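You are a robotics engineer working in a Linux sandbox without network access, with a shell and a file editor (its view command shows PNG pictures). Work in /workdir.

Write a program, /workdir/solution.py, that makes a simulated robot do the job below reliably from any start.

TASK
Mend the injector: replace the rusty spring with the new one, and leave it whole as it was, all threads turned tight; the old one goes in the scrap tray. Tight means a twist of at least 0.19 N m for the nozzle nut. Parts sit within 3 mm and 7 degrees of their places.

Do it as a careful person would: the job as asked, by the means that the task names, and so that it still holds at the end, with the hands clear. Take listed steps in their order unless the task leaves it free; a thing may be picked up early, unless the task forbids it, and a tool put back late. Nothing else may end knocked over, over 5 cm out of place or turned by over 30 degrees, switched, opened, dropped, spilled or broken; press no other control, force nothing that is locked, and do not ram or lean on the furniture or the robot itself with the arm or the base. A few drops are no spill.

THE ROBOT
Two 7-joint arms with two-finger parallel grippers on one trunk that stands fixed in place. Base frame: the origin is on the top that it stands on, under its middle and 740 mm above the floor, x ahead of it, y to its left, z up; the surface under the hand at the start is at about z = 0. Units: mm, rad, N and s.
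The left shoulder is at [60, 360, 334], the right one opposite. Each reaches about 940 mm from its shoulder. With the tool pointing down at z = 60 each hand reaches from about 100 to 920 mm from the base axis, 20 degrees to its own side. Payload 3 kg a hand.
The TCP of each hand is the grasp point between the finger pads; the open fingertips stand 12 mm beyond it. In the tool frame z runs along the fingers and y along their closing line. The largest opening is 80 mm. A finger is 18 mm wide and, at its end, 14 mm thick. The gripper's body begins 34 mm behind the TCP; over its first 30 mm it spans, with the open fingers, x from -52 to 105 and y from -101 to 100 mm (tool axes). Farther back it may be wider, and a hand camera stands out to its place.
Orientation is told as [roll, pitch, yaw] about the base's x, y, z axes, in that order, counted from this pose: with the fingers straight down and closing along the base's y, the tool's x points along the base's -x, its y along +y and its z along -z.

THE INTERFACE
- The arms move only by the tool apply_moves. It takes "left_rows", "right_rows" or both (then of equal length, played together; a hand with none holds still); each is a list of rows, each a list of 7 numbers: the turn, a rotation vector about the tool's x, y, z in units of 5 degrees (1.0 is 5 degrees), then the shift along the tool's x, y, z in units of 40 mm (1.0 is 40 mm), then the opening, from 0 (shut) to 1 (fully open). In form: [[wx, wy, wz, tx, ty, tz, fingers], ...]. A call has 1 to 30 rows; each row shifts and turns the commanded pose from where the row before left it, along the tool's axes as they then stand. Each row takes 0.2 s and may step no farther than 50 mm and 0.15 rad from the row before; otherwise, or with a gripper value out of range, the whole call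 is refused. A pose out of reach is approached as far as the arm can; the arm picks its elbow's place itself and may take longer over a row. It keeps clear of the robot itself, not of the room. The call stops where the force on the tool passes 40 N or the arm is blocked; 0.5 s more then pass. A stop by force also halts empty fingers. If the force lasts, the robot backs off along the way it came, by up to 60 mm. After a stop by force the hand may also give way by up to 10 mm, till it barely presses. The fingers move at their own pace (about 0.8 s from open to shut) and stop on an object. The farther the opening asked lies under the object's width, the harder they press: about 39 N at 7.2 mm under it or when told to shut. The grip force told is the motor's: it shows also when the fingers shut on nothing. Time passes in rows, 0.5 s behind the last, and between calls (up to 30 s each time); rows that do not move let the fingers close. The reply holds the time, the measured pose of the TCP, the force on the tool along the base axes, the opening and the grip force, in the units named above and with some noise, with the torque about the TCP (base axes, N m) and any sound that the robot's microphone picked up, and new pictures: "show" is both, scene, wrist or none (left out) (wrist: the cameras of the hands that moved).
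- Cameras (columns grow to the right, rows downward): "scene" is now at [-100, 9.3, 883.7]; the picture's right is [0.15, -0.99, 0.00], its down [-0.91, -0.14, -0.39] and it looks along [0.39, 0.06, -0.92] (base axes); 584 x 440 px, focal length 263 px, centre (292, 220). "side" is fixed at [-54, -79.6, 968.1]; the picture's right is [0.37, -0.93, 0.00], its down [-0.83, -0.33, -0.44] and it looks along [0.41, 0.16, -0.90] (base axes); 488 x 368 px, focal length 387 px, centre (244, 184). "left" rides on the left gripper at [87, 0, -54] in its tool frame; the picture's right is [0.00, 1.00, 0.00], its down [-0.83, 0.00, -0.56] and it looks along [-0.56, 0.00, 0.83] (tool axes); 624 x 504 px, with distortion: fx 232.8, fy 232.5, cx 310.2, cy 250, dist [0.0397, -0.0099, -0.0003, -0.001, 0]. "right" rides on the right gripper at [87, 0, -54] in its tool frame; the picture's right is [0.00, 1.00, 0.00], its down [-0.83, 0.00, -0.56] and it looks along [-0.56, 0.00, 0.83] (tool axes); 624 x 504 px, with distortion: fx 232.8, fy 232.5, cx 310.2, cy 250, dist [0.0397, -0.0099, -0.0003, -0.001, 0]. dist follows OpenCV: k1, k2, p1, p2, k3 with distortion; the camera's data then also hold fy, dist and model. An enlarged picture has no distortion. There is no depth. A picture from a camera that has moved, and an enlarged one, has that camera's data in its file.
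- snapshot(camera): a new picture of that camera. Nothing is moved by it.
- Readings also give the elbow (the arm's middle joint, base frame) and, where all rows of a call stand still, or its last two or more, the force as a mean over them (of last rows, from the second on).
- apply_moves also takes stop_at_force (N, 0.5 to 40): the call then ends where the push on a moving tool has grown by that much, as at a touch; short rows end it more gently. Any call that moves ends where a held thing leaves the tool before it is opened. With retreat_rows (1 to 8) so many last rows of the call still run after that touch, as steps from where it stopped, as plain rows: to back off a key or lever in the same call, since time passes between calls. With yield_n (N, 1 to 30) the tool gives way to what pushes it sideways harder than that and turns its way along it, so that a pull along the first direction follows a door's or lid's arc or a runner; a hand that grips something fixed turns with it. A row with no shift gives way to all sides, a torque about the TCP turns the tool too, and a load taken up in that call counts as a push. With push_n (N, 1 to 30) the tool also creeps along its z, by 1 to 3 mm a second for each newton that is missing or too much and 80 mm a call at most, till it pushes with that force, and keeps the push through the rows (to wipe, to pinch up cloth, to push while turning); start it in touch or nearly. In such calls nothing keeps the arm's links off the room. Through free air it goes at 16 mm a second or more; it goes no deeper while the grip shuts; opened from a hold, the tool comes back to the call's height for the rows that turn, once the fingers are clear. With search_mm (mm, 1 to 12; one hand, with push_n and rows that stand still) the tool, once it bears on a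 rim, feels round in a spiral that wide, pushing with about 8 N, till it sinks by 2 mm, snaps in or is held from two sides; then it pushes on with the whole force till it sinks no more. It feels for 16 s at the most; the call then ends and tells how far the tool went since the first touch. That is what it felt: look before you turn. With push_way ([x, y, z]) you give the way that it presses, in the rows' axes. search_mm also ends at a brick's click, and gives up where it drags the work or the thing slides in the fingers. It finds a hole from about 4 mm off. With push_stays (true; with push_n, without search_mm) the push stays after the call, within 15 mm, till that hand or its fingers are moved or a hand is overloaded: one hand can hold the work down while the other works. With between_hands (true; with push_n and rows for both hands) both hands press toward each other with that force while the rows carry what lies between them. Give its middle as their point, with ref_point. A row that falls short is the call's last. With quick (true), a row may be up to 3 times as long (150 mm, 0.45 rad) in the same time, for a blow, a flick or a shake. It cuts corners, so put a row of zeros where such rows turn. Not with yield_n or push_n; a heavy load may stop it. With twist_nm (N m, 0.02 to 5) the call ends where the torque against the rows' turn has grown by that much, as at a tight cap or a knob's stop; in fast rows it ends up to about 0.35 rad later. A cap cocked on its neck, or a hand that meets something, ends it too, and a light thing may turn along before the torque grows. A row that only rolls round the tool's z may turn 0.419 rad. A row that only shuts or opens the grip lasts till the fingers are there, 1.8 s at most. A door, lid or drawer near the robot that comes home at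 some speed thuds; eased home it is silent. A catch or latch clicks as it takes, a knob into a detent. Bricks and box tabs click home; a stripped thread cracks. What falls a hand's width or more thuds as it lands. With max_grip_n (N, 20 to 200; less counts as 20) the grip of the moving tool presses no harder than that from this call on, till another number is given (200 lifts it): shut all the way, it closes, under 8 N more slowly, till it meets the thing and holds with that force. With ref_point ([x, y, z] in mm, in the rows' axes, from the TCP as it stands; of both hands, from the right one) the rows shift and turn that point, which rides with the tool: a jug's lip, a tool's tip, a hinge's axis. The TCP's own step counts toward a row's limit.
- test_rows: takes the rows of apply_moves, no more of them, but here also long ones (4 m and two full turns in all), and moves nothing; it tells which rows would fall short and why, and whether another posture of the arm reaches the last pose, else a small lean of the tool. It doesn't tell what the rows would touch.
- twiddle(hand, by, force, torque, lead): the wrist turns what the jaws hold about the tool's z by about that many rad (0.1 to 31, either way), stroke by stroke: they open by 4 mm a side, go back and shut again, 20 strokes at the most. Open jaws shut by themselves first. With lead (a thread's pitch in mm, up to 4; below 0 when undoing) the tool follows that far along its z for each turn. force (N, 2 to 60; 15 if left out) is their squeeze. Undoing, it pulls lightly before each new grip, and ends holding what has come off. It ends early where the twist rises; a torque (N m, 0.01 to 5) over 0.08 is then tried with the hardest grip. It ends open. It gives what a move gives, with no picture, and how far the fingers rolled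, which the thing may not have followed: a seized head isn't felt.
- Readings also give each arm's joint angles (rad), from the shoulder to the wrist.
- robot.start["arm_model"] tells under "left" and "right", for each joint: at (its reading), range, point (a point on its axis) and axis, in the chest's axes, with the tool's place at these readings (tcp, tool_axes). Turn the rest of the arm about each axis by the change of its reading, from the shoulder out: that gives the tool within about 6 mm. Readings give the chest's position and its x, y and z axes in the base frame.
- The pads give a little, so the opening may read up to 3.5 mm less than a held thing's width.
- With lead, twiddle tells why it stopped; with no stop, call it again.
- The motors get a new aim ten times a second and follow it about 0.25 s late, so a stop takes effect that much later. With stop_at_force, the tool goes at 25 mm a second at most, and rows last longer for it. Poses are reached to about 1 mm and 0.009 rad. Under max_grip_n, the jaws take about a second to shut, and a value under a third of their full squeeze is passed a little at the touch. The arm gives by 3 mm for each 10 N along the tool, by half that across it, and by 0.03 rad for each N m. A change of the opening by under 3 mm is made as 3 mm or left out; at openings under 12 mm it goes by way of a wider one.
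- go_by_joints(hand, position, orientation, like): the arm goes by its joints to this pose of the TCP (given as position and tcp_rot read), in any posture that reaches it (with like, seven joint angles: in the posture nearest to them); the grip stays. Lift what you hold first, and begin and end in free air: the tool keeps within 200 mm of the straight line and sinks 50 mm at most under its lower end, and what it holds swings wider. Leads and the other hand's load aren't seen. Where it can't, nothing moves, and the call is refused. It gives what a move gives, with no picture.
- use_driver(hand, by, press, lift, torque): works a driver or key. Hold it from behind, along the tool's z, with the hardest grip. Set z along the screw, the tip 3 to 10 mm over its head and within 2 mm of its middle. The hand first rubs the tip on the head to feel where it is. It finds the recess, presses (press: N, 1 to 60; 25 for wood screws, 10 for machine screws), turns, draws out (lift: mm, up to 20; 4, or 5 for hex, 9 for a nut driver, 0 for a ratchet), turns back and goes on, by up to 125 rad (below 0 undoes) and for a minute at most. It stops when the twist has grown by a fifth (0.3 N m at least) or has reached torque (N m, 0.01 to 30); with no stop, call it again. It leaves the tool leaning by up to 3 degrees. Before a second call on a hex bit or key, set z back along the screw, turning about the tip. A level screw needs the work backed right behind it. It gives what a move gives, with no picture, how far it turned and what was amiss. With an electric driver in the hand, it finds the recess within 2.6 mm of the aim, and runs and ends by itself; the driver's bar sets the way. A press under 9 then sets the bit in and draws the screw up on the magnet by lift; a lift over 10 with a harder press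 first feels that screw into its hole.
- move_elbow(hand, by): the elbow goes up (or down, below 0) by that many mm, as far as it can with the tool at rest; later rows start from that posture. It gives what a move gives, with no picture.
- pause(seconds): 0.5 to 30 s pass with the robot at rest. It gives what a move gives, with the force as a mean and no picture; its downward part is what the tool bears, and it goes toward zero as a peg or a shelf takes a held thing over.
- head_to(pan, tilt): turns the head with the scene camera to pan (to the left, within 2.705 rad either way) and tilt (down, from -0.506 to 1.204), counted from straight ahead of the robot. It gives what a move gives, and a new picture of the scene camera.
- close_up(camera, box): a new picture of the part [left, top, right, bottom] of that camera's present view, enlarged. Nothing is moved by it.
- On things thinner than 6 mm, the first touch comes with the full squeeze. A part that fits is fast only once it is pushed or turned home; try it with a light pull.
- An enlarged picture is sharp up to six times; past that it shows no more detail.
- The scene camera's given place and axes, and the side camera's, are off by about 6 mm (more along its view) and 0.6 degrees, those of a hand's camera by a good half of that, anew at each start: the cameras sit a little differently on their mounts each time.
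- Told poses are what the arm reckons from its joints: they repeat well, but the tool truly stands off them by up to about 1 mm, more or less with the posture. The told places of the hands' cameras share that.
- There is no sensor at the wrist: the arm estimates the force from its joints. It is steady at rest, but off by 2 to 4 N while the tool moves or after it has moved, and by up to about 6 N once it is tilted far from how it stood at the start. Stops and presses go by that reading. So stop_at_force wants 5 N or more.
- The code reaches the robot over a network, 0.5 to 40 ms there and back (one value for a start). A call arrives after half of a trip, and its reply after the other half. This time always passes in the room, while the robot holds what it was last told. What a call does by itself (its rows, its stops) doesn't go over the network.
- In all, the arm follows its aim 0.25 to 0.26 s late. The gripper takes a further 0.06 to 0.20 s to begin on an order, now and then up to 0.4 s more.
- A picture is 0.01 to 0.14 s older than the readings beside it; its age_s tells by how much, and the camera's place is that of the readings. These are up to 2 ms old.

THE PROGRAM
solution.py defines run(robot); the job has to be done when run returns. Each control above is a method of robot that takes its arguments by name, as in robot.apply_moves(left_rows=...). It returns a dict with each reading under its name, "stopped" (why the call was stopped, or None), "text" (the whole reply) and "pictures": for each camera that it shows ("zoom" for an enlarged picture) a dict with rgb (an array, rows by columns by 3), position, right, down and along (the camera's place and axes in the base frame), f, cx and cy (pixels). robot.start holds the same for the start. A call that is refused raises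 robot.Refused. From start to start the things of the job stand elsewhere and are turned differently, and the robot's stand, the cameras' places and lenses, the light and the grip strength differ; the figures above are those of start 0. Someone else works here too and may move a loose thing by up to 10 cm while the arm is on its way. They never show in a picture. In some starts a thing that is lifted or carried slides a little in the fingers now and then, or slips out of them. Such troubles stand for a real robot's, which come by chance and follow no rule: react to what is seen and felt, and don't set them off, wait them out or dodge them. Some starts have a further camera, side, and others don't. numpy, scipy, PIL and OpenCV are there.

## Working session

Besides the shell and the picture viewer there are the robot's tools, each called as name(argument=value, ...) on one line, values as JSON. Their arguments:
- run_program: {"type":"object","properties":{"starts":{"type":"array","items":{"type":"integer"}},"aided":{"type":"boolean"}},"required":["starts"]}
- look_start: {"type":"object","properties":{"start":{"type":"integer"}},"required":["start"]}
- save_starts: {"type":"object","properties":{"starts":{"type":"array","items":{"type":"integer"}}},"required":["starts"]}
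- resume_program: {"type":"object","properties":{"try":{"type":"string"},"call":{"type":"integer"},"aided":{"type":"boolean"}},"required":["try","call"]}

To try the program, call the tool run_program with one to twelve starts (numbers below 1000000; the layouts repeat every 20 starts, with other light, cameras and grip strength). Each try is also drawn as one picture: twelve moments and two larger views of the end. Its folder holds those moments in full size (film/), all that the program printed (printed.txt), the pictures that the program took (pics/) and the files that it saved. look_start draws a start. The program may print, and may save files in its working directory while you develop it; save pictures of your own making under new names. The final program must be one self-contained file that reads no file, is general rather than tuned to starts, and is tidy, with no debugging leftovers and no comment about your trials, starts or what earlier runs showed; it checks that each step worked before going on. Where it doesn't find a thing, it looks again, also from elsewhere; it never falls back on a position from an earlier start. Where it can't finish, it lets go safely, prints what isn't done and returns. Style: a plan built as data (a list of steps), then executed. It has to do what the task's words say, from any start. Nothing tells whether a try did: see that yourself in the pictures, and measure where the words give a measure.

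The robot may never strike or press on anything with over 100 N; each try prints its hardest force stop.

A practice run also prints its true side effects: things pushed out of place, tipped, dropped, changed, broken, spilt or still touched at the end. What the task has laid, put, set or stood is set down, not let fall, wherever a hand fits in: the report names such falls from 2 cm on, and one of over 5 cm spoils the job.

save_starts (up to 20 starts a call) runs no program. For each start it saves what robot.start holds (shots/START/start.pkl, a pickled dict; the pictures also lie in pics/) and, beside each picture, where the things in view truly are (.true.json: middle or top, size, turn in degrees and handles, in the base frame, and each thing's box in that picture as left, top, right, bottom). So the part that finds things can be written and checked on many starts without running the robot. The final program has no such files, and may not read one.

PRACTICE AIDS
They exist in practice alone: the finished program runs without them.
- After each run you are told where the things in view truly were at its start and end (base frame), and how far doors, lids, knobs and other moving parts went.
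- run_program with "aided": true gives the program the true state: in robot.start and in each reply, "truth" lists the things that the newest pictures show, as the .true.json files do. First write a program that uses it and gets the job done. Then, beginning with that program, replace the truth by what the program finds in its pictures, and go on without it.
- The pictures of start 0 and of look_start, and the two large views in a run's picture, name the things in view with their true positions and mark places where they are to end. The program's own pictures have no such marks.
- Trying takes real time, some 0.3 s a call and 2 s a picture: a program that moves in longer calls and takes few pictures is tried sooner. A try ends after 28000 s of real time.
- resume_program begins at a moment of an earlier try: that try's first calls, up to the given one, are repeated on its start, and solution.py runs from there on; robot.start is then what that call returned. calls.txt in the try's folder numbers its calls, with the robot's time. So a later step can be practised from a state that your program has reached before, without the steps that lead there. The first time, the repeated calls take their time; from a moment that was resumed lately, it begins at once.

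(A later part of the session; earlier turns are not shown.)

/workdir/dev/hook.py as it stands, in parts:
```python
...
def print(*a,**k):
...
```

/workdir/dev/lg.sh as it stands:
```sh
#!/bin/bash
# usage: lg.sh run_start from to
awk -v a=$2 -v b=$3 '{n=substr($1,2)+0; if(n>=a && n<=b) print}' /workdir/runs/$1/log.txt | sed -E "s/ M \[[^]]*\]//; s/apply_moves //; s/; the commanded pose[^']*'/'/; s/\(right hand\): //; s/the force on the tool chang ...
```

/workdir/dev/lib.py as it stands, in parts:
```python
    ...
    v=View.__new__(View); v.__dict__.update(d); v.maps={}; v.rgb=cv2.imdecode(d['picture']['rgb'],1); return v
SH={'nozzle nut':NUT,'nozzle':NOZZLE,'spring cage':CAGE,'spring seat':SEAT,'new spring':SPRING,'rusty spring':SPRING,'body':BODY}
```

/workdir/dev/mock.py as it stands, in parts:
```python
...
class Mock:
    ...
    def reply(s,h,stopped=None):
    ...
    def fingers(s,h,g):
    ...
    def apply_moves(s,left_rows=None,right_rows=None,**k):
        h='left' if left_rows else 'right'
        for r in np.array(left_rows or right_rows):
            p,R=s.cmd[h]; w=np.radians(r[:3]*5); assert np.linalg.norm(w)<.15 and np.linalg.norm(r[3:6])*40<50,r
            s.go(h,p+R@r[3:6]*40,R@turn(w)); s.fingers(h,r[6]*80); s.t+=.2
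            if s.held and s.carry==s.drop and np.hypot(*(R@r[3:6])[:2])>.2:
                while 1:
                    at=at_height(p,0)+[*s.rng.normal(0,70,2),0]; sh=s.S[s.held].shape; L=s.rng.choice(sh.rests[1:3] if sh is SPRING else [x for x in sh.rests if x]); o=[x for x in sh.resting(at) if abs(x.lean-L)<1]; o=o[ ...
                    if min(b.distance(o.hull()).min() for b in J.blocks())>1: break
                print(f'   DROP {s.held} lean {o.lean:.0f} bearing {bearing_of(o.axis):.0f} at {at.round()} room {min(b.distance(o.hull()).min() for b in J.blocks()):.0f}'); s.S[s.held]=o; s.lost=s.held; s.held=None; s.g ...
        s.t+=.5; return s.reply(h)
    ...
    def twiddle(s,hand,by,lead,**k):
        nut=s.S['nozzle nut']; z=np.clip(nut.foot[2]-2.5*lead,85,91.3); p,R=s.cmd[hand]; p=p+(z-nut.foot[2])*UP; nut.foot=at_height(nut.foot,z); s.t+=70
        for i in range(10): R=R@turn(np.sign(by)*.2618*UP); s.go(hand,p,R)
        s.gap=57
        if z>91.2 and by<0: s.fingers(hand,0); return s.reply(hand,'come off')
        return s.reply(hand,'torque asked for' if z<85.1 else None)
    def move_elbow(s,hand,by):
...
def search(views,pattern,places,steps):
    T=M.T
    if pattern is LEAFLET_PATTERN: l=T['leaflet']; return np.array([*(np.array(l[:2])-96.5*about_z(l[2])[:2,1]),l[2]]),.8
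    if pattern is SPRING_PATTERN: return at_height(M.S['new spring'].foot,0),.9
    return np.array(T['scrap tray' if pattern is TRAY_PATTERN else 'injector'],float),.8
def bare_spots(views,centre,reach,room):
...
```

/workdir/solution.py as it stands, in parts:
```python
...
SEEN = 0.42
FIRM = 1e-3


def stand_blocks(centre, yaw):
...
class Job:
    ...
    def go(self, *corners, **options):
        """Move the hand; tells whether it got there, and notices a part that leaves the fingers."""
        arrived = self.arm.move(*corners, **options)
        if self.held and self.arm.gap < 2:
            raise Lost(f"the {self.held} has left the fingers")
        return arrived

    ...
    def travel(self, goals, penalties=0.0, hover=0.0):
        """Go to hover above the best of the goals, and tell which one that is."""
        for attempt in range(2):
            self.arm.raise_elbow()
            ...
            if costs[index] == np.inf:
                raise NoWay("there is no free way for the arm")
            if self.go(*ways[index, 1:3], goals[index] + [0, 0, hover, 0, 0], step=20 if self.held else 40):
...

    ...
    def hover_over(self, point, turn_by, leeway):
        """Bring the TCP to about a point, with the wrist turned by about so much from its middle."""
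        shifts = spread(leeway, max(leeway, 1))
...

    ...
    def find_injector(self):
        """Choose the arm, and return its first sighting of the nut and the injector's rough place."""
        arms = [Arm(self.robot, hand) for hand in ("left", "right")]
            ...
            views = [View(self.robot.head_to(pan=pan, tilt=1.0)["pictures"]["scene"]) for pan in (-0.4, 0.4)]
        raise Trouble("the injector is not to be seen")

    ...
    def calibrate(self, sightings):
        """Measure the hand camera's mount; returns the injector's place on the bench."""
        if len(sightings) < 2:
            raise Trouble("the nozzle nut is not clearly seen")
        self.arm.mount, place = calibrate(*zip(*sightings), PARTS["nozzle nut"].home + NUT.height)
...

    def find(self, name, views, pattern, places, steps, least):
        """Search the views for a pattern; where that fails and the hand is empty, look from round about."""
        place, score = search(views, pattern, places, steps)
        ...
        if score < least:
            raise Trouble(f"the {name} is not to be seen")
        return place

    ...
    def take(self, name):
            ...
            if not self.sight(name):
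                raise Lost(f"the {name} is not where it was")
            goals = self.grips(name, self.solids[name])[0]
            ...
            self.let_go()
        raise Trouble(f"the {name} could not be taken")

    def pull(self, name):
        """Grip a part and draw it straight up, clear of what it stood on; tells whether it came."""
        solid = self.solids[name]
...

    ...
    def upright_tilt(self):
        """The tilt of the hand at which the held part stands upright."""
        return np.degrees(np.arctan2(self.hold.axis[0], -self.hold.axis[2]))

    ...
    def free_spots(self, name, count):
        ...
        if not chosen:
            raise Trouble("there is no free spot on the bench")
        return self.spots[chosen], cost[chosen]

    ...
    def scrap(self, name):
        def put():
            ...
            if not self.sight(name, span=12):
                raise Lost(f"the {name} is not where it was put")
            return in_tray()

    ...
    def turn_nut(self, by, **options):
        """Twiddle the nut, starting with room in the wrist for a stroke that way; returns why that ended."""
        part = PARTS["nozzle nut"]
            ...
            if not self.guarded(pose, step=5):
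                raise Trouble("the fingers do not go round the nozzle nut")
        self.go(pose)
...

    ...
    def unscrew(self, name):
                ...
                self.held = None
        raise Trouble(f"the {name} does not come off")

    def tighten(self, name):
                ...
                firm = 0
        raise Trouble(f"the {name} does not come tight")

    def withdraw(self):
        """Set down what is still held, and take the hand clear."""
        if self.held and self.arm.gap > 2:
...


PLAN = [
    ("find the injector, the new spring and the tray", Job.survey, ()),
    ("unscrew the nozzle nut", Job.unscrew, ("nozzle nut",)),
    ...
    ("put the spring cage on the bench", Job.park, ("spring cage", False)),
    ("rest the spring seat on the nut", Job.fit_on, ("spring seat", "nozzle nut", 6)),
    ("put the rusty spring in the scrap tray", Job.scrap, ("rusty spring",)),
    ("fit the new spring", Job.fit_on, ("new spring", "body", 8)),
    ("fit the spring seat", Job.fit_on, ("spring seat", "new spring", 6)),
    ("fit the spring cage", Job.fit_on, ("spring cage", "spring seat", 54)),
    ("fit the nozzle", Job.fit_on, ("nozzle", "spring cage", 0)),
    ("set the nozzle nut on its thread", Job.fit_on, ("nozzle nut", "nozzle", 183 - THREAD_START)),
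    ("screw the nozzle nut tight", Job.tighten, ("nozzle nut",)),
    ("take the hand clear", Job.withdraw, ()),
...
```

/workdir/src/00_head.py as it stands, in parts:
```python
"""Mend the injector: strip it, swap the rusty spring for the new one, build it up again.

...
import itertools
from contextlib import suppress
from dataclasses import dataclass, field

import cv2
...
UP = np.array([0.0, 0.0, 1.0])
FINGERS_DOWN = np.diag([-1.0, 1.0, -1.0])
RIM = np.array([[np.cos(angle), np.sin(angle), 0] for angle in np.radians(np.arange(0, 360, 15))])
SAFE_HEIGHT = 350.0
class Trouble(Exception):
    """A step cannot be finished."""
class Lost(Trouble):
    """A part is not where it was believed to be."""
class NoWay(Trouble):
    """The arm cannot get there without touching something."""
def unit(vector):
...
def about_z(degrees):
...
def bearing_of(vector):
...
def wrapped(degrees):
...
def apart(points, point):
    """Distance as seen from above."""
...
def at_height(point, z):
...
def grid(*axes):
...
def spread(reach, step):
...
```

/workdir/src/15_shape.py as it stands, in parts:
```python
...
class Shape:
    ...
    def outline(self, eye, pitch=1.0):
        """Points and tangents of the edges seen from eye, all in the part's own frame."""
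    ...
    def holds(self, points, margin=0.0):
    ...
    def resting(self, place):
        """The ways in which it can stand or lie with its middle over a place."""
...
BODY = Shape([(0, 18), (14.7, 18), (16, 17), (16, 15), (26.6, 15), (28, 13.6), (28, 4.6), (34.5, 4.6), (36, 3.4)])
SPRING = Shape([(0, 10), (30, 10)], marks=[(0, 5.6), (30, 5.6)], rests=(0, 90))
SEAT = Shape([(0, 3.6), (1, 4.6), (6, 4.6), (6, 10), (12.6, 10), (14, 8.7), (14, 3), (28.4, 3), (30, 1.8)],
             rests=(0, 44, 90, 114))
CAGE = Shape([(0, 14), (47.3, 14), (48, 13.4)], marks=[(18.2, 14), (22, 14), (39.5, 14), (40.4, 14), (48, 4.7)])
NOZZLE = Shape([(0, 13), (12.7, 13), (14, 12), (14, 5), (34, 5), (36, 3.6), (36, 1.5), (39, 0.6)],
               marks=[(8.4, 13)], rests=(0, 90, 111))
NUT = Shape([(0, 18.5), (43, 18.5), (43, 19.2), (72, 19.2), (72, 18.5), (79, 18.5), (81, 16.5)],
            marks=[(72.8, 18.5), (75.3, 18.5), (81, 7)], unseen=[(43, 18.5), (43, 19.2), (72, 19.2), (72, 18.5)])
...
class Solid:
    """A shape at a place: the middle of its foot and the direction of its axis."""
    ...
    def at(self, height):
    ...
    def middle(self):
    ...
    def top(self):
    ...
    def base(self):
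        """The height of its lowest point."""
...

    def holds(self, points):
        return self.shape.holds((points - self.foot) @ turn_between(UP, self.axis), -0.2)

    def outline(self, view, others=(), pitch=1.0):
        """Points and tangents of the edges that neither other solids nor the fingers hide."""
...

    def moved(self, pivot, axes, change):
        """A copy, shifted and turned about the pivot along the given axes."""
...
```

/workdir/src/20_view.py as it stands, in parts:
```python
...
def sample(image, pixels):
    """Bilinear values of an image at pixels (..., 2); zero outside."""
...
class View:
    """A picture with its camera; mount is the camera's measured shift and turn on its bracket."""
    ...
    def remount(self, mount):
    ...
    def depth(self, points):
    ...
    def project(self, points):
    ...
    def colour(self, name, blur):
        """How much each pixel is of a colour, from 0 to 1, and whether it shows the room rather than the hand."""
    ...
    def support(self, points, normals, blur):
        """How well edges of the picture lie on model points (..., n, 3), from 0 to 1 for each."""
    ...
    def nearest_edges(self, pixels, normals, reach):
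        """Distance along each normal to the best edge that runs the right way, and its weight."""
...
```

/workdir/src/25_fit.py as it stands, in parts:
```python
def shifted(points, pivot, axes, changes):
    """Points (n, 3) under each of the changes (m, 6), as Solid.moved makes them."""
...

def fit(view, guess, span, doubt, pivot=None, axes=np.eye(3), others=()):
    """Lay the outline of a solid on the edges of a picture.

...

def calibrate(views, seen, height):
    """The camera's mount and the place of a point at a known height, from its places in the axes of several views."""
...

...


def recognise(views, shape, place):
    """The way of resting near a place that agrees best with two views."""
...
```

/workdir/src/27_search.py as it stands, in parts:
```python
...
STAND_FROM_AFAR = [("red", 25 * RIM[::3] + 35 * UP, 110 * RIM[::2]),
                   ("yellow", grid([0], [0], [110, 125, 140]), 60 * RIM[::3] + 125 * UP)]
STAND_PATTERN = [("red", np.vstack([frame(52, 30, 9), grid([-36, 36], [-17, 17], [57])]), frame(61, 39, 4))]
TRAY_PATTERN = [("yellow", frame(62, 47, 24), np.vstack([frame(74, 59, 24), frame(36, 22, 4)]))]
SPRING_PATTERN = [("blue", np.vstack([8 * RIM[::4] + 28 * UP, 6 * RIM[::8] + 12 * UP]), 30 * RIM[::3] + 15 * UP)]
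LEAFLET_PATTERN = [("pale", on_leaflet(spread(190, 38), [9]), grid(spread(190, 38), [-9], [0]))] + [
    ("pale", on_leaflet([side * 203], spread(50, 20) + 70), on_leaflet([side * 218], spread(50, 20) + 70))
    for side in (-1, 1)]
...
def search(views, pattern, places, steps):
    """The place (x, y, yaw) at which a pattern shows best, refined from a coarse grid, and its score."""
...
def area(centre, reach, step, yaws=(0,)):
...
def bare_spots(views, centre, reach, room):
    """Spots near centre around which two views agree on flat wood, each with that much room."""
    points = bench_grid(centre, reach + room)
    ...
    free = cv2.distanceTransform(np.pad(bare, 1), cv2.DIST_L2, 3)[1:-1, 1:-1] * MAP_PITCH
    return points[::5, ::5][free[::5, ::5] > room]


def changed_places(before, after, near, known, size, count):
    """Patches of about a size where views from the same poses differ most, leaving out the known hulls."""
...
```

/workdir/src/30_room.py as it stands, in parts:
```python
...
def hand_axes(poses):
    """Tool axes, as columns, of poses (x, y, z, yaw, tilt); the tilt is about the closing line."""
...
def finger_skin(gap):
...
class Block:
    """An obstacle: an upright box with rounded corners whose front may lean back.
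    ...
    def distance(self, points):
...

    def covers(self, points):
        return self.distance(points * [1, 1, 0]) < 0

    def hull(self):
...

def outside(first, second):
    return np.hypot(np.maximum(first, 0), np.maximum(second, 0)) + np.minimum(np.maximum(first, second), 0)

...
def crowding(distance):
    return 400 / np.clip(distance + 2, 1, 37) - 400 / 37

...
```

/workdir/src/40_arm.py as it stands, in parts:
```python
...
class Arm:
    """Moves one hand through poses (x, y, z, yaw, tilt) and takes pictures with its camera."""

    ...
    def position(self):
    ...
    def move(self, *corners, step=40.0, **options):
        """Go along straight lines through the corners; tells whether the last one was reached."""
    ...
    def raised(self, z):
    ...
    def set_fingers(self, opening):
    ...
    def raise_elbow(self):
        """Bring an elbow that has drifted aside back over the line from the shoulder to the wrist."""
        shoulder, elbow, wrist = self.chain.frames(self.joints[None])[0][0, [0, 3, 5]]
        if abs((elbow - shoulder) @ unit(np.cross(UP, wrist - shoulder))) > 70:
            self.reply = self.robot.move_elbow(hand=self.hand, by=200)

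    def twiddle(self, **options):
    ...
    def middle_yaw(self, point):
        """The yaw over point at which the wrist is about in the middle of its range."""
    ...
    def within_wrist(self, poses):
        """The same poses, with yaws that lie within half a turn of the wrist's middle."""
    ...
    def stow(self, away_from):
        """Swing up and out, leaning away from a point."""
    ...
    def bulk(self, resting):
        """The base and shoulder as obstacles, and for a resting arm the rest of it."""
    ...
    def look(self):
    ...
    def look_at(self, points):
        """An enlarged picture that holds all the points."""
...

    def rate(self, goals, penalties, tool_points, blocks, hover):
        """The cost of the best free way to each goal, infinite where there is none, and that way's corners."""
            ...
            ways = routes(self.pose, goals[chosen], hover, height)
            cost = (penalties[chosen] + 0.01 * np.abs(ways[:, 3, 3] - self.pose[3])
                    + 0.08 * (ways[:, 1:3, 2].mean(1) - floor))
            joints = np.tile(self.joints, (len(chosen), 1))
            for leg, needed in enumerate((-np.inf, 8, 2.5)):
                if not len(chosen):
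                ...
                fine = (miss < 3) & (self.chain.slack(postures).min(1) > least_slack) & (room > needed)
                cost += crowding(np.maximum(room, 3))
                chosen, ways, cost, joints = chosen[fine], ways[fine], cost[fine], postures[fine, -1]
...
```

```bash
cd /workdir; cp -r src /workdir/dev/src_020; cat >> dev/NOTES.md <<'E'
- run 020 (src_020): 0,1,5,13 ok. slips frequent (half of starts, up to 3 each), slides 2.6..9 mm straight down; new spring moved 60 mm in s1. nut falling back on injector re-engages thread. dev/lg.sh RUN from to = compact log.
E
python3 - <<'E'
def sub(f,a,b):
    s=open(f).read(); assert a in s,(f,a); open(f,'w').write(s.replace(a,b))
s=open('src/25_fit.py').read()
a=s.index('def fit('); b=s.index('def calibrate'); c=s.index('def recognise')
new_fit='''def fit(views, guess, span, doubt, pivot=None, axes=np.eye(3), others=()):
    """Lay the outline of a solid on the edges of pictures.

    The three shifts and three turns are searched as far as span and then refined, each held to the
    guess as firmly as its doubt says. The result carries the share of the outline that was found.
    """
    pivot = guess.top if pivot is None else pivot
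    span, doubt = np.array(span, float), np.array(doubt, float)
    pixel = max(view.depth(guess.middle) / view.focal[0] for view in views)
    lever = np.array([1, 1, 1] + [max(np.linalg.norm(guess.hull() - pivot, axis=1))] * 3)
    change = np.zeros(6)

    def outlines(pitch):
        for view in views:
            points, tangents = guess.moved(pivot, axes, change).outline(view, others, pitch)
            if len(points) > 8:
                yield view, points, view.normals(points, tangents)

    reach = span * lever
    step = max(1.5 * pixel, (np.prod(2 * reach[reach > 0]) / 2500) ** (1 / np.count_nonzero(reach)))
    while True:
        changes = grid(*[spread(far, step) for far in reach]) / lever
        scores = -1e-6 * np.linalg.norm(changes, axis=1)
        for view, points, normals in outlines(max(1.5, step)):
            trials = shifted(points, pivot + axes @ change[:3], axes, changes)
            scores += view.support(trials, normals, max(1.5, round(0.6 * step / pixel))).sum(1)
        change = change + changes[scores.argmax()]
        if step < 3 * pixel:
            break
        reach, step = np.minimum(reach, 1.5 * step), step / 2.5

    probes = np.vstack([np.zeros(6), np.diag(0.05 / lever)])
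    for window in (5, 4, 3, 2.5, 2):
        stiffness, pull = np.diag(doubt ** -2), -change / doubt ** 2
        for view, points, normals in outlines(0.8):
            pixels = view.project(shifted(points, pivot + axes @ change[:3], axes, probes))
            rates = ((pixels[1:] - pixels[0]) * normals).sum(2).T / (0.05 / lever)
            offsets, weights = view.nearest_edges(pixels[0], normals, window)
            weights = weights / (1 + (2.5 * offsets / window) ** 2) * 60 / len(points)
            stiffness, pull = stiffness + (rates.T * weights) @ rates, pull + rates.T @ (weights * offsets)
        change = change + np.linalg.solve(stiffness, pull)
    found = guess.moved(pivot, axes, change)
    supports = [view.support(points, normals, 1.5) for view, points, normals in outlines(0.8)]
    found.score = sum(map(np.sum, supports)) / max(sum(map(len, supports)), 60)
    return found


'''
new_rec='''def recognise(views, shape, place, others):
    """The way of resting near a place, on the bench or on something low, that agrees best with the views."""
    shifts = area(np.zeros(2), 12 + shape.height / 3, 1.5)
    guesses = []
    for guess in shape.resting(place):
        scores = np.zeros(len(shifts))
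        for view in views:
            points, tangents = guess.outline(view, pitch=2.0)
            if len(points):
                blur = max(1.5, round(1.1 * view.focal[0] / view.depth(place)))
                scores += view.support(points + shifts[:, None], view.normals(points, tangents), blur).mean(1)
        guesses.append(Solid(shape, guess.foot + shifts[scores.argmax()], guess.axis, scores.max()))
    found = best_first([fit(views, guess, [2, 2, 0, 0, 0, 0.12], [2, 2, 0.5, 0.03, 0.03, 0.15], guess.middle, others=others)
                        for guess in best_first(guesses)[:6]])
    if found[0].score > 0.65:
        return found[0]
    propped = [fit(views, Solid(shape, guess.foot + 6 * UP, guess.axis), [6, 6, 9, 0, 0.35, 0.25], [6, 6, 9, 0.1, 0.3, 0.25],
                   guess.middle + 6 * UP, about_z(bearing_of(guess.axis)), others) for guess in found[:4]]
    return best_first(found + [solid for solid in propped if solid.score > found[0].score + 0.1 and solid.base > -2.5])[0]


def best_first(solids):
    return sorted(solids, key=lambda solid: -solid.score)
'''
open('src/25_fit.py','w').write(s[:a]+new_fit+s[b:c]+new_rec)
sub('src/30_room.py',"""    def covers(self, points):""","""    def holds(self, points):
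        return self.distance(points) < -2

    def covers(self, points):""")
sub('src/30_room.py',"return 400 / np.clip(distance + 2, 1, 37) - 400 / 37","return 400 / np.clip(distance + 2, 5, 37) - 400 / 37 + 12 * np.clip(3 - distance, 0, 6)")
f='src/40_arm.py'
sub(f,"def rate(self, goals, penalties, tool_points, blocks, hover):","def rate(self, goals, penalties, tool_points, blocks, hover, margin):")
sub(f,"enumerate((-np.inf, 8, 2.5))","enumerate((-np.inf, margin + 5, margin))")
sub(f,"crowding(np.maximum(room, 3))","crowding(room)")
sub(f,"0.01 * np.abs(ways[:, 3, 3]","0.04 * np.abs(ways[:, 3, 3]")
sub('src/27_search.py',"""    return points[::5, ::5][free[::5, ::5] > room]""","""    points, free = points[::5, ::5], free[::5, ::5]
    return points[free > room], free[free > room]""")
sub('src/27_search.py','''agree on flat wood, each with that much room."""''','''agree on flat wood for that much room, and the room of each."""''')
E
cat > src/50_job.py <<'E'


# ---------------------------------------------------------------- the job

@dataclass
class Part:
    """A part of the injector; heights on it are counted from its foot."""

    shape: Shape
    under: str          # what it is fitted on
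    home: float         # height of its foot when it is put in place
    tips: tuple         # how far down the fingertips go when it stands, best first
    side_grip: float    # where the TCP goes when it lies
    slant: float = 65   # how far the fingers may be off its axis when it is fitted

    @property
    def width(self):
        return 2 * self.shape.radius


PARTS = {
    "rusty spring": Part(SPRING, "body", 96, (6,), 15),
    "new spring": Part(SPRING, "body", 96, (6, 15, 23), 22),
    "spring seat": Part(SEAT, "new spring", 120, (15.5,), 12, slant=22),
    "spring cage": Part(CAGE, "spring seat", 96, (15, 30), 30),
    "nozzle": Part(NOZZLE, "spring cage", 144, (16, 24), 17),
    "nozzle nut": Part(NUT, "nozzle", 91.3, (51, 66), 62),
}
BODY_FOOT, TIGHT_NUT_FOOT, NOZZLE_TIP, TRAY_FLOOR = 68, 85, 183, 4
THREAD_PITCH = 1.25
TIGHTENING_TORQUE = 0.4
SEEN, CLEARLY_SEEN = 0.45, 0.6
FIRM = 1e-3


def stand_blocks(centre, yaw):
    """The stand and the injector's body, with its inlet on the side that the yaw points to."""
    sizes = [(10, (35, 57)), (6, (13, 79)), (59, (23, 45)), (77, (10, 42)), (69, (22, 22))]
    inlet = Block(centre + 20 * about_z(yaw)[:, 0], 52, (17, 9), yaw=yaw)
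    body = [Block(centre, top, radius=radius, work=True) for top, radius in ((84, 18), (96, 15), (104, 5))]
    return [Block(centre, top, half, yaw=yaw) for top, half in sizes] + [inlet] + body


def tray_blocks(tray):
    walls = [((x, y), (4, 53) if x else (68, 4)) for x, y in ((-64, 0), (64, 0), (0, -49), (0, 49))]
    return [tray] + [Block(tray.centre + about_z(tray.yaw)[:, :2] @ at, tray.top, half, yaw=tray.yaw) for at, half in walls]


def block_round(solid):
    way = solid.top - solid.middle
    return Block(solid.middle, solid.hull()[:, 2].max(), (np.hypot(*way[:2]), 0), solid.shape.radius, bearing_of(way), work=True)


def tip_depth(tilts):
    """How far the lowest corner of a fingertip is below the TCP."""
    return 12 * np.cos(np.radians(tilts)) + 9 * np.abs(np.sin(np.radians(tilts)))


class Job:
    def __init__(self, robot):
        self.robot = robot
        self.arm = None
        self.fixed, self.leaflet, self.tray = [], None, None
        self.solids = {}        # where each part last rested
        self.overviews = []     # poses of the hand, with what its camera saw there at the outset
        self.spots = None       # bare places on the bench
        self.spot_room = None   # and the room around each
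        self.held = None        # the name of the part in the fingers
        self.hold = None        # that part in the tool's frame
        self.bound_for = None   # and at the place that it is being carried to
        self.scrapped = self.tight = False

    @property
    def centre(self):
        return at_height(self.solids["body"].foot, 0)

    # ------------------------------------------------------------ getting about

    def blocks(self):
        return (self.fixed + ([self.leaflet] if self.leaflet else []) + (tray_blocks(self.tray) if self.tray else [])
                + [block_round(solid) for name, solid in self.solids.items() if name not in (self.held, "body")])

    def pile_top(self, point, without=None):
        tops = [solid.hull()[:, 2].max() for name, solid in self.solids.items()
                if name not in (self.held, without) and apart(solid.middle, point) < 9]
        return max(tops + [point[2]])

    def load(self):
        return self.hold.carried(self.arm.position, self.arm.axes)

    def tool_points(self):
        return np.vstack([finger_skin(self.arm.gap), self.hold.hull()]) if self.held else finger_skin(self.arm.opening)

    def go(self, *corners, **options):
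        """Move the hand; tells whether it got there, and notices a part that leaves the fingers."""
        arrived = self.arm.move(*corners, **options)
        if self.held and ("left the tool" in self.arm.reply["text"] or self.arm.gap < 2):
            self.arm.set_fingers(0)
            if self.arm.gap < 2:
                name, fallen = self.held, self.load().middle
                self.held = None
                self.solids[name] = min(self.solids[name], self.bound_for, key=lambda solid: apart(solid.middle, fallen))
                if apart(self.solids[name].middle, fallen) > 30:
                    del self.solids[name]
                raise Lost(f"the {name} is not in the fingers")
            self.sight_held()
        return arrived

    def guarded(self, goal, step=2.5, force=9):
        return self.go(goal, step=step, stop_at_force=force)

    def travel(self, goals, penalties=0.0, hover=0.0, margin=2.5):
        """Go to hover above the best of the goals, and tell which one that is."""
        if not self.held:
            self.arm.raise_elbow()
        for attempt in range(4):
            costs, ways = self.arm.rate(goals, penalties + np.zeros(len(goals)), self.tool_points(), self.blocks(), hover, margin)
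            index = costs.argmin()
            if costs[index] == np.inf:
                if attempt or not self.held or not self.arm.raise_elbow():
                    break
            elif self.go(*ways[index, 1:3], goals[index] + hover * RISE, step=20 if self.held else 40):
                return index
        raise NoWay("there is no free way for the arm")

    def yaws(self, point, step=15):
        return self.arm.middle_yaw(point) + spread(150, step)

    def hover_over(self, point, turn_by, leeway):
        """Bring the TCP to about a point, with the wrist turned by about so much from its middle."""
        shifts = spread(leeway, max(leeway, 1))
        changes = grid(shifts, shifts, [0, leeway], spread(45, 15), [0])
        self.travel(np.array([*point, self.arm.middle_yaw(point) + turn_by, 0]) + changes,
                    np.linalg.norm(changes * [1, 1, 1, 2, 0], axis=1) / 12)

    def overview(self, point, turn_by):
        self.hover_over(at_height(point, SAFE_HEIGHT), turn_by, 60)
        return self.arm.pose.copy(), self.arm.look()

    # ------------------------------------------------------------ survey

    def find_injector(self):
        """Choose the arm, and return its first sighting of the nut and the injector's rough place."""
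        arms = [Arm(self.robot, hand) for hand in ("left", "right")]
        views = [View(self.robot.start["pictures"]["scene"])]
        places = area((450, 0), 560, 12)
        for attempt in range(4):
            rough = at_height(search(views, STAND_FROM_AFAR, places, (12, 12, 0))[0], 0)
            self.arm, idle = sorted(arms, key=lambda arm: abs(apart(rough, arm.chain.shoulder) - 550))
            idle.stow(rough)
            self.fixed = TRUNK + self.arm.bulk(False) + idle.bulk(True)
            self.arm.move(self.arm.raised(max(self.arm.pose[2], SAFE_HEIGHT)))
            self.overviews = [self.overview(rough, -120)]
            place, score = search([self.overviews[0][1]], STAND_PATTERN, area(rough, 60, 8, range(0, 180, 15)), (8, 8, 15))
            sightings = self.sight_nut(place) if score > 0.4 else []
            if sightings:
                return sightings, place
            places = places[apart(places, rough) > 40]
            self.arm.stow(rough)
            views = [View(self.robot.head_to(pan=pan, tilt=1.0)["pictures"]["scene"]) for pan in (-0.4, 0.4)]
        raise Trouble("the injector is not to be seen")

    def sight_nut(self, place):
        guess = Solid(NUT, at_height(place, TIGHT_NUT_FOOT))
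        view = self.arm.look_at(guess.hull(16))
        nut = fit([view], guess, [18, 18, 15, 0, 0, 0], [20, 20, 20, 0.01, 0.01, FIRM])
        return [(view, view.axes @ (nut.top - view.origin))] if nut.score > 0.55 else []

    def calibrate(self, sightings):
        """Measure the hand camera's mount; returns the injector's place on the bench."""
        if len(sightings) < 2:
            raise Trouble("the nozzle nut is not clearly seen")
        self.arm.mount, place = calibrate(*zip(*sightings), TIGHT_NUT_FOOT + NUT.height)
        for _, view in self.overviews:
            view.remount(self.arm.mount)
        return at_height(place, 0)

    def find(self, name, views, pattern, places, steps, least):
        """Search the views for a pattern; where that fails and the hand is empty, look from round about."""
        place, score = search(views, pattern, places, steps)
        for way in RIM[::8]:
            if score < least and not self.held:
                with suppress(NoWay):
                    views = [self.overview(places.mean(0) + 130 * way, turn_by)[1] for turn_by in (-70, 70)]
                    place, score = search(views, pattern, places, steps)
        if score < least:
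            raise (Lost if self.held else Trouble)(f"the {name} is not to be seen")
        return place

    def find_leaflet(self, views, centre):
        places = area(centre, 400, 14, range(0, 360, 6))
        facing = np.abs(wrapped(places[:, 2] + 90 - bearing_of(places - centre))) < 66
        edge = self.find("leaflet", views, LEAFLET_PATTERN, places[facing], (14, 14, 6), 0.35)
        self.leaflet = Block(at_height(edge, 0) + 97 * about_z(edge[2])[:, 1], 270, (215, 101), yaw=edge[2], lean=0.58)

    def find_tray(self, views, centre, reach):
        place = self.find("scrap tray", views, TRAY_PATTERN, area(centre, reach, 10, range(0, 180, 12)), (10, 10, 12), 0.25)
        self.tray = Block(at_height(place, 0), 29, (68, 53), yaw=place[2], work=True)

    def survey(self):
        sightings, place = self.find_injector()
        for turn_by in (0, 120):
            self.overviews.append(self.overview(place, turn_by))
            sightings += self.sight_nut(place)
        views = [view for _, view in self.overviews]
        centre = self.calibrate(sightings)
        self.find_leaflet(views, centre)
        for turn_by in (120, 0, -120):
            self.hover_over(at_height(centre, NOZZLE_TIP + 22), turn_by, 0)
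            sightings += self.sight_nut(centre)
        centre = self.calibrate(sightings)

        yaw = search(views, STAND_PATTERN, area(centre, 0, 1, range(0, 180, 6)), (0, 0, 6))[0][2]
        to_leaflet = bearing_of(self.leaflet.centre - centre)
        self.fixed += stand_blocks(centre, min(yaw - 90, yaw + 90, key=lambda side: abs(wrapped(side - to_leaflet))))
        self.solids = {name: Solid(part.shape, at_height(centre, part.home)) for name, part in PARTS.items()}
        self.solids["nozzle nut"] = Solid(NUT, at_height(centre, TIGHT_NUT_FOOT))
        self.solids["body"] = Solid(BODY, at_height(centre, BODY_FOOT))
        self.find_tray(views, centre, 400)
        place = self.find("new spring", views, SPRING_PATTERN, area(centre, 350, 6), (6, 6, 0), 0.45)
        self.solids["new spring"] = Solid(SPRING, at_height(place, 0))
        self.spots, self.spot_room = bare_spots(views, centre, 280, 36)

    # ------------------------------------------------------------ looking at parts

    def screens(self, name, near):
        """What may hide a part that is near a point."""
        things = [solid for other, solid in self.solids.items() if other not in (name, self.held) and apart(solid.foot, near) < 130]
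        things += [block for block in self.blocks() if not block.work and block.distance(near) < 80 and block.top > near[2]]
        return things + ([self.load()] if self.held else [])

    def sight(self, name, view=None, span=6.0):
        """Measure a part near its known place, also if it sits high or askew; tells whether it is there, None if hidden."""
        guess = self.solids[name]
        view = view or self.arm.look_at(guess.hull(span + 2))
        screens = self.screens(name, guess.foot)
        if len(guess.outline(view, screens)[0]) < 75:
            return None
        found = fit([view], guess, [span, span, 0, 0, 0, 0.1 * (guess.lean > 20)], [span, span, 0.05, 0.01, 0.01, 0.1], others=screens)
        if found.score < CLEARLY_SEEN and guess.base > 40 and not self.held:
            rise = max(self.pile_top(guess.foot, name) - guess.foot[2], 8) / 2
            high = Solid(guess.shape, guess.foot + rise * UP)
            askew = fit([self.arm.look_at(np.vstack([high.hull(8) + side * rise * UP for side in (-1, 1)]))], high,
                        [4, 4, rise + 3, 0.2, 0.2, 0], [4, 4, rise + 3, 0.15, 0.15, FIRM], high.middle, others=screens)
            found = askew if askew.score > max(found.score + 0.15, CLEARLY_SEEN - 0.05) else found
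        if found.score > SEEN:
            self.solids[name] = found
        return bool(found.score > SEEN)

    def sight_held(self, also=np.zeros((0, 3))):
        """Measure how the held part sits in the fingers: as it did, slid down, or anyhow. Returns the picture."""
        view = self.arm.look_at(np.vstack([self.load().hull(6), self.load().hull(6) - 10 * UP, also]))
        guess, axes = self.hold.carried(view.tcp, view.tool_axes), about_z(self.arm.pose[3])
        lower = Solid(guess.shape, guess.foot - 9 * UP, guess.axis)
        found = fit([view], guess, [3, 1, 0, 0, 0, 0], [2, 1, 0.25, 0.005, 0.02, 0.005], view.tcp, axes)
        for lead, span, doubt in ((0.1, [0, 0, 13, 0, 0, 0], [0.5, 0.5, 12, 0.005, 0.02, 0.005]),
                                  (0.15, [8, 0, 13, 0, 0.4, 0], [6, 1, 12, 0.01, 0.3, 0.01])):
            if found.score + lead < 0.85:
                slid = fit([view], lower, span, doubt, view.tcp, axes)
                found = slid if slid.score > found.score + lead else found
        if found.score > SEEN - 0.1:
            self.hold = found.held_in(view.tcp, view.tool_axes)
        return view

    def take_stock(self):
        """After a surprise: check each part at its place, and search for the missing wherever the bench has changed."""
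        if self.held:
            self.set_down()
        near, views = self.arm.position, []
        self.go(self.arm.raised(max(self.arm.pose[2] + 30, 130)), step=20)
        self.arm.set_fingers(70)
        self.go(self.arm.raised(max(self.arm.pose[2], 300)))
        for pose, _ in self.overviews:
            self.travel(pose[None], margin=-1.5)
            views.append(self.arm.look())
        self.find_leaflet(views, self.centre)
        self.find_tray(views, self.tray.centre, 150)
        wanted = [name for name in reversed(PARTS) if not (name == "rusty spring" and self.scrapped)]
        for name in wanted:
            if name in self.solids and not self.confirm(name):
                del self.solids[name]
        for name in wanted:
            if name not in self.solids:
                known = [solid.hull(3) for solid in self.solids.values()] + [self.leaflet.hull()]
                known += [Solid(NUT, self.centre + height * UP).hull(3) for height in (TIGHT_NUT_FOOT, NOZZLE_TIP - NUT.height)]
                self.seek(name, changed_places([view for _, view in self.overviews], views, near, known, PARTS[name].shape.height, 10))

    def confirm(self, name):
        """Whether a part is still at its place, seen from up to three sides; one that is covered counts as there."""
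        foot, verdicts = self.solids[name].foot, []
        height = max(self.pile_top(foot, name) + PARTS[name].shape.height + 30, 130)
        for turn_by in (0, -110, 110):
            with suppress(NoWay):
                self.hover_over(at_height(foot, height), turn_by, 30)
                verdicts.append(self.sight(name))
                if verdicts[-1] or (verdicts == [None] and self.on_injector(name)):
                    return True
        return False not in verdicts

    def seek(self, name, places):
        best = Solid(PARTS[name].shape, places[0])
        for place in places:
            best = best_first([best, self.inspect(name, at_height(place, TRAY_FLOOR * self.tray.covers(place)))])[0]
            if best.score > CLEARLY_SEEN - 0.05:
                break
        if best.score < SEEN - 0.05:
            raise Trouble(f"the {name} is not to be seen")
        self.solids[name] = best

    def inspect(self, name, place):
        """The part as it would best fit what is seen at a place from three sides, with its score."""
        shape, views = PARTS[name].shape, []
        for turn_by in (-110, 0, 110):
            with suppress(NoWay):
                self.hover_over(at_height(place, 130 if apart(place, self.centre) < 380 else 190), turn_by, 60)
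                views.append(self.arm.look_at(np.vstack([place + RIM * (0.7 * shape.height + 18) + z * UP for z in (0, 35)])))
        if not views:
            return Solid(shape, place)
        found = recognise(views, shape, place, self.screens(name, place))
        blue = max(sample(view.colour("blue", 3.0), view.project(found.hull(-3)))[:, 0].mean() for view in views) > 0.3
        if blue != (name == "new spring") or any(np.linalg.norm(found.middle - other.middle) < 10 for other in self.solids.values()):
            found.score = 0
        return found

    # ------------------------------------------------------------ taking

    def grips(self, name, solid, slack):
        """The opening and poses for gripping a part, and penalties by how awkward it will then be to stand it up."""
        part, lean, opening = PARTS[name], solid.lean, PARTS[name].width + slack
        if lean < 20:
            tilts = spread(min(32, part.slant - 2), 8) if solid.base < 40 else [0]
            poses = grid(*solid.middle[:2, None], part.tips, self.yaws(solid.foot, 7.5), tilts)
            penalties = 0.7 * np.abs(poses[:, 4]) + 1.2 * (poses[:, 2] - part.tips[0])
            poses[:, 2] += solid.foot[2] + tip_depth(poses[:, 4])
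        elif lean > 160:
            poses = grid(*solid.at(8)[:, None], self.yaws(solid.foot), [-45, -40, -35])
            penalties = np.zeros(len(poses))
        elif slack is LENGTHWISE:
            opening = solid.shape.height + 14
            poses = grid(*solid.middle[:, None], bearing_of(solid.axis) + grid([-90, 90], spread(12, 12)).sum(1), spread(40, 10))
            poses = np.vstack([poses + [*(aside * about_z(bearing_of(solid.axis))[:2, 1]), 0, 0, 0] for aside in spread(4, 4)])
            penalties = 0.3 * np.abs(poses[:, 4]) + 2 * apart(poses, solid.middle)
        else:
            point = solid.at(part.tips[0] + 12 if lean < 60 else part.side_grip)
            back, askew, tilts = grid([0, 180], spread(1.3 * slack - 5, 8), np.arange(-30, 51, 5)).T
            poses = np.column_stack([np.tile(point, (len(back), 1)), bearing_of(solid.axis) + back + askew, tilts])
            slant = np.abs(tilts + np.where(back, lean, -lean))
            penalties = 0.5 * slant + 60 * (slant > part.slant) + 1.2 * np.abs(askew)
        poses[:, 2] = np.maximum(poses[:, 2], solid.base + 2 + tip_depth(poses[:, 4]))
        return opening, self.arm.within_wrist(poses), penalties

    def take(self, name):
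        solid = self.solids[name]
        lying = 20 <= solid.lean <= 160
        slacks = [17, 10] + [30] * lying + [LENGTHWISE] * (lying and solid.shape.height < 60)
        blocked = []
        for margin, slack in itertools.product((2.5, -1.5), slacks):
            with suppress(NoWay):
                for attempt in range(3):
                    self.arm.opening, goals, penalties = self.grips(name, self.solids[name], slack)
                    for goal in blocked:
                        penalties += 60 * (np.linalg.norm(goals - goal, axis=1) < 12)
                    goal = goals[self.travel(goals, penalties, 45, margin)]
                    before = self.solids[name]
                    if self.sight(name) is False and not self.confirm(name):
                        raise Lost(f"the {name} is not where it was")
                    shift = self.solids[name].middle - before.middle
                    if np.linalg.norm(shift) < 3 and np.abs(goal + 45 * RISE - self.arm.pose).max() < 1:
                        goal[:2] += shift[:2]
                        self.go(goal + 45 * RISE)
                        if self.guarded(goal, step=5) and self.pull(name):
                            return
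                        self.let_go()
                        blocked.append(goal)
            if len(blocked) > 3:
                break
        if self.solids[name].base > 40:
            raise Trouble(f"the {name} could not be taken")
        self.rake(name)

    def pull(self, name):
        """Grip a part and draw it straight up, clear of what it stood on; tells whether it came."""
        solid = self.bound_for = self.solids[name]
        self.hold = solid.held_in(self.arm.position, self.arm.axes).squared()
        self.arm.set_fingers(0)
        self.held = name
        clear = self.arm.raised(self.arm.pose[2] + self.pile_top(at_height(solid.middle, solid.base)) - solid.base + 18)
        came = any(self.guarded(clear, step=5, force=20) for attempt in range(2))
        if came:
            self.sight_held()
        return came

    def rake(self, name):
        """Push a part that cannot be gripped out into the open with the fingertips."""
        solid = self.solids.pop(name)
        blocks, radius, strokes = self.blocks(), solid.shape.radius, []
        for bearing in bearing_of(solid.axis) + np.arange(0, 360, 90):
            way = about_z(bearing)[:, 0]
            lengths = np.arange(0, 131, 10)
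            hulls = solid.hull() + lengths[:, None, None] * way
            room = np.min([block.distance(hulls).min(1) for block in blocks if block is not self.tray], 0)
            room = np.where(np.minimum.accumulate(room) < min(room[0], 10) - 3, -np.inf, room)
            extent = ((solid.middle - solid.hull()) @ way).max()
            rolls = solid.lean > 60 and extent < radius + 1
            for back, tilt, behind in grid([0, 180], [0, 15, 30], [1.2, 0.85, 0.55, 0.1][:4 if rolls else 1]):
                corner = solid.middle - behind * extent * way
                corner[2] = solid.base + (3 if behind > 1 else radius * (1 + np.sqrt(1 - behind ** 2)) - 1)
                tcp = corner + tip_depth(tilt) * UP - (9 * np.cos(np.radians(tilt)) - 12 * np.sin(np.radians(tilt))) * way
                strokes.append([*tcp, bearing + back, -tilt if back else tilt, *(lengths[room.argmax()] * way), 0, 0,
                                40 * (1.2 - behind) - 1.5 * min(room.max() - room[0], 90)])
        starts, shifts, penalties = np.split(np.array(strokes), [5, 10], axis=1)
        starts = self.arm.within_wrist(starts)
        self.arm.opening = max(solid.shape.height - 45, 0)
        ends = self.arm.rate(starts + shifts, np.zeros(len(starts)), self.tool_points(), blocks, 45, 2.5)[0]
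        index = self.travel(starts, penalties[:, 0] + np.minimum(ends, 60), 45, -1.5)
        self.guarded(starts[index], step=5, force=6)
        self.guarded(self.arm.pose + shifts[index], step=5, force=15)
        raise Lost(f"the {name} has been pushed out")

    # ------------------------------------------------------------ putting

    def let_go(self):
        if self.held:
            self.arm.set_fingers(min(max(self.arm.gap, PARTS[self.held].width - 8) + 12, 80))
            self.held = None
        self.go(self.arm.raised(self.arm.pose[2] + 45), step=20)

    def upright_tilt(self):
        """The tilt of the hand at which the held part stands upright."""
        return np.degrees(np.arctan2(self.hold.axis[0], -self.hold.axis[2]))

    def standing(self, foot, yaws, tilt):
        """Poses of the hand, at that tilt if it will do, that stand the held part upright on a point."""
        poses = grid(*foot[:, None], yaws, [tilt if abs(tilt - self.upright_tilt()) < 1.5 else self.upright_tilt()])
        return np.column_stack([poses[:, :3] - hand_axes(poses) @ self.hold.foot, poses[:, 3:]])

    def fit_on(self, under, height):
        """Stand the held part on another one, with its foot at a height."""
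        name, foot = self.held, at_height(self.solids[under].top, height)
        if abs(self.upright_tilt()) > PARTS[name].slant or abs(self.hold.axis[1]) > 0.5:
            raise NoWay(f"the {name} lies across the fingers")
        self.bound_for, hover = Solid(self.hold.shape, foot), self.pile_top(foot) - height + 18
        self.travel(self.standing(foot, self.yaws(foot), round(self.arm.pose[4])), hover=hover)
        offsets = [np.zeros(3)] * 2 + list(0.8 * RIM[::6])
        for attempt in range(12):
            seen = self.sight(under, self.sight_held(self.solids[under].hull(3)[-24:]), 3.0)
            if seen is False and not self.on_injector(under):
                raise Lost(f"the {under} is not where it was")
            foot = at_height(self.solids[under].top, height)
            goal = self.standing(foot + offsets[0], self.arm.pose[3:4], self.arm.pose[4])[0]
            if np.abs(goal + hover * RISE - self.arm.pose).max() < 3 and self.go(goal + (hover - 13) * RISE, step=10):
                self.guarded(goal - 0.4 * RISE)
                if self.arm.position[2] < goal[2] + 2.5:
                    return self.release(Solid(self.hold.shape, foot))
                offsets = offsets[1:] + offsets[:1]
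            self.go(goal + hover * RISE, step=10)
        raise Trouble(f"the {name} does not go into its place")

    def release(self, solid, span=4.0):
        """Let the held part go where it now is, and see that it stays there."""
        name = self.held
        self.solids[name] = solid
        self.let_go()
        if self.sight(name, span=span) is False:
            raise Lost(f"the {name} is not where it was put")

    def free_spots(self, count):
        """Bare spots for the held part near the injector, well within reach and apart from other things, and their costs."""
        cost = 0.06 * apart(self.spots, self.centre) + 0.15 * np.maximum(90 - self.spot_room, 0)
        cost += 0.12 * np.maximum(np.abs(apart(self.spots, self.arm.chain.shoulder) - 610) - 120, 0)
        for block in self.blocks():
            gap = block.distance(self.spots)
            cost += np.where(gap < 40, np.inf, (0.2 * block.work) * np.maximum(70 + 0.5 * self.hold.shape.height - gap, 0) / 2)
        chosen = []
        for index in np.argsort(cost):
            if len(chosen) < count and cost[index] < np.inf and all(apart(self.spots[chosen], self.spots[index]) > 45):
                chosen.append(index)
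        if not chosen:
            raise Trouble("there is no free spot on the bench")
        return self.spots[chosen], cost[chosen]

    def restings(self):
        """Tilts of the hand at which the held part can rest on the bench, upright if possible."""
        tilts = self.arm.pose[4] + spread(130, 1)
        tilts = tilts[np.abs(tilts) < 66]
        leans = np.degrees(np.arccos(np.clip((hand_axes(grid([0], [0], [0], [0], tilts)) @ self.hold.axis)[:, 2], -1, 1)))
        for rest in sorted(self.hold.shape.rests):
            index = (np.abs(leans - rest) + 0.2 * np.abs(tilts - self.arm.pose[4])).argmin()
            if abs(leans[index] - rest) < 4 or (rest == 90 and abs(self.hold.axis[1]) > 0.5):
                yield tilts[index]

    def ways_down(self, tilt):
        """Poses at a tilt that put the held part on free spots, the part as it then rests, and the costs."""
        for spot, cost in zip(*self.free_spots(8 if abs(tilt - self.upright_tilt()) < 4 else 4)):
            for pose in grid(*spot[:, None], self.yaws(spot), [tilt]):
                solid = self.hold.carried(spot, hand_axes(pose))
                shift = at_height(spot - solid.middle, -solid.base)
                pose[:3] += shift
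                if pose[2] > tip_depth(tilt) - 4:
                    yield pose, Solid(solid.shape, solid.foot + shift, solid.axis), cost

    def set_down(self):
        """Stand the held part on the bench, or else lay it there so that the next grip on it can be a better one."""
        name = self.held
        for attempt in range(4):
            goal = None
            for tilt in self.restings():
                options = list(self.ways_down(tilt))
                if goal is None and options:
                    with suppress(NoWay):
                        goals, solids, costs = zip(*options)
                        index = self.travel(np.array(goals), np.array(costs) + self.regrip_costs(solids), 40)
                        goal, self.bound_for = goals[index], solids[index]
            if goal is None:
                raise Trouble(f"the {name} cannot be set down")
            self.sight_held()
            goal[2] = self.arm.position[2] - self.load().base
            self.go(goal + 35 * RISE)
            self.guarded(goal + 5 * RISE, step=5)
            self.guarded(goal - 0.4 * RISE)
            if self.arm.position[2] < goal[2] + 6:
                rests = self.load()
                return self.release(Solid(rests.shape, rests.foot - rests.base * UP, rests.axis), 8)
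            elsewhere = apart(self.spots, self.bound_for.middle) > 60
            self.spots, self.spot_room = self.spots[elsewhere], self.spot_room[elsewhere]
            self.go(self.arm.pose + 40 * RISE, step=20)
        raise Trouble(f"the {name} cannot be set down")

    def regrip_costs(self, solids):
        """How hard it will be to take the held part well when it lies in each of these ways."""
        if solids[0].lean < 20:
            return 0.0
        regrips = []
        for solid in solids:
            opening, goals, penalties = self.grips(self.held, solid, 17)
            regrips.append(goals[(penalties + np.maximum(goals[:, 4] - 35, 0)).argmin()])
        costs = self.arm.rate(np.array(regrips), np.zeros(len(solids)), finger_skin(opening), self.blocks(), 45, 2.5)[0]
        return np.minimum(costs, 150)

    def carry(self, name, under, height):
        self.take(name)
        try:
            self.fit_on(under, height)
        except NoWay:
            self.set_down()

    # ------------------------------------------------------------ turning the nut

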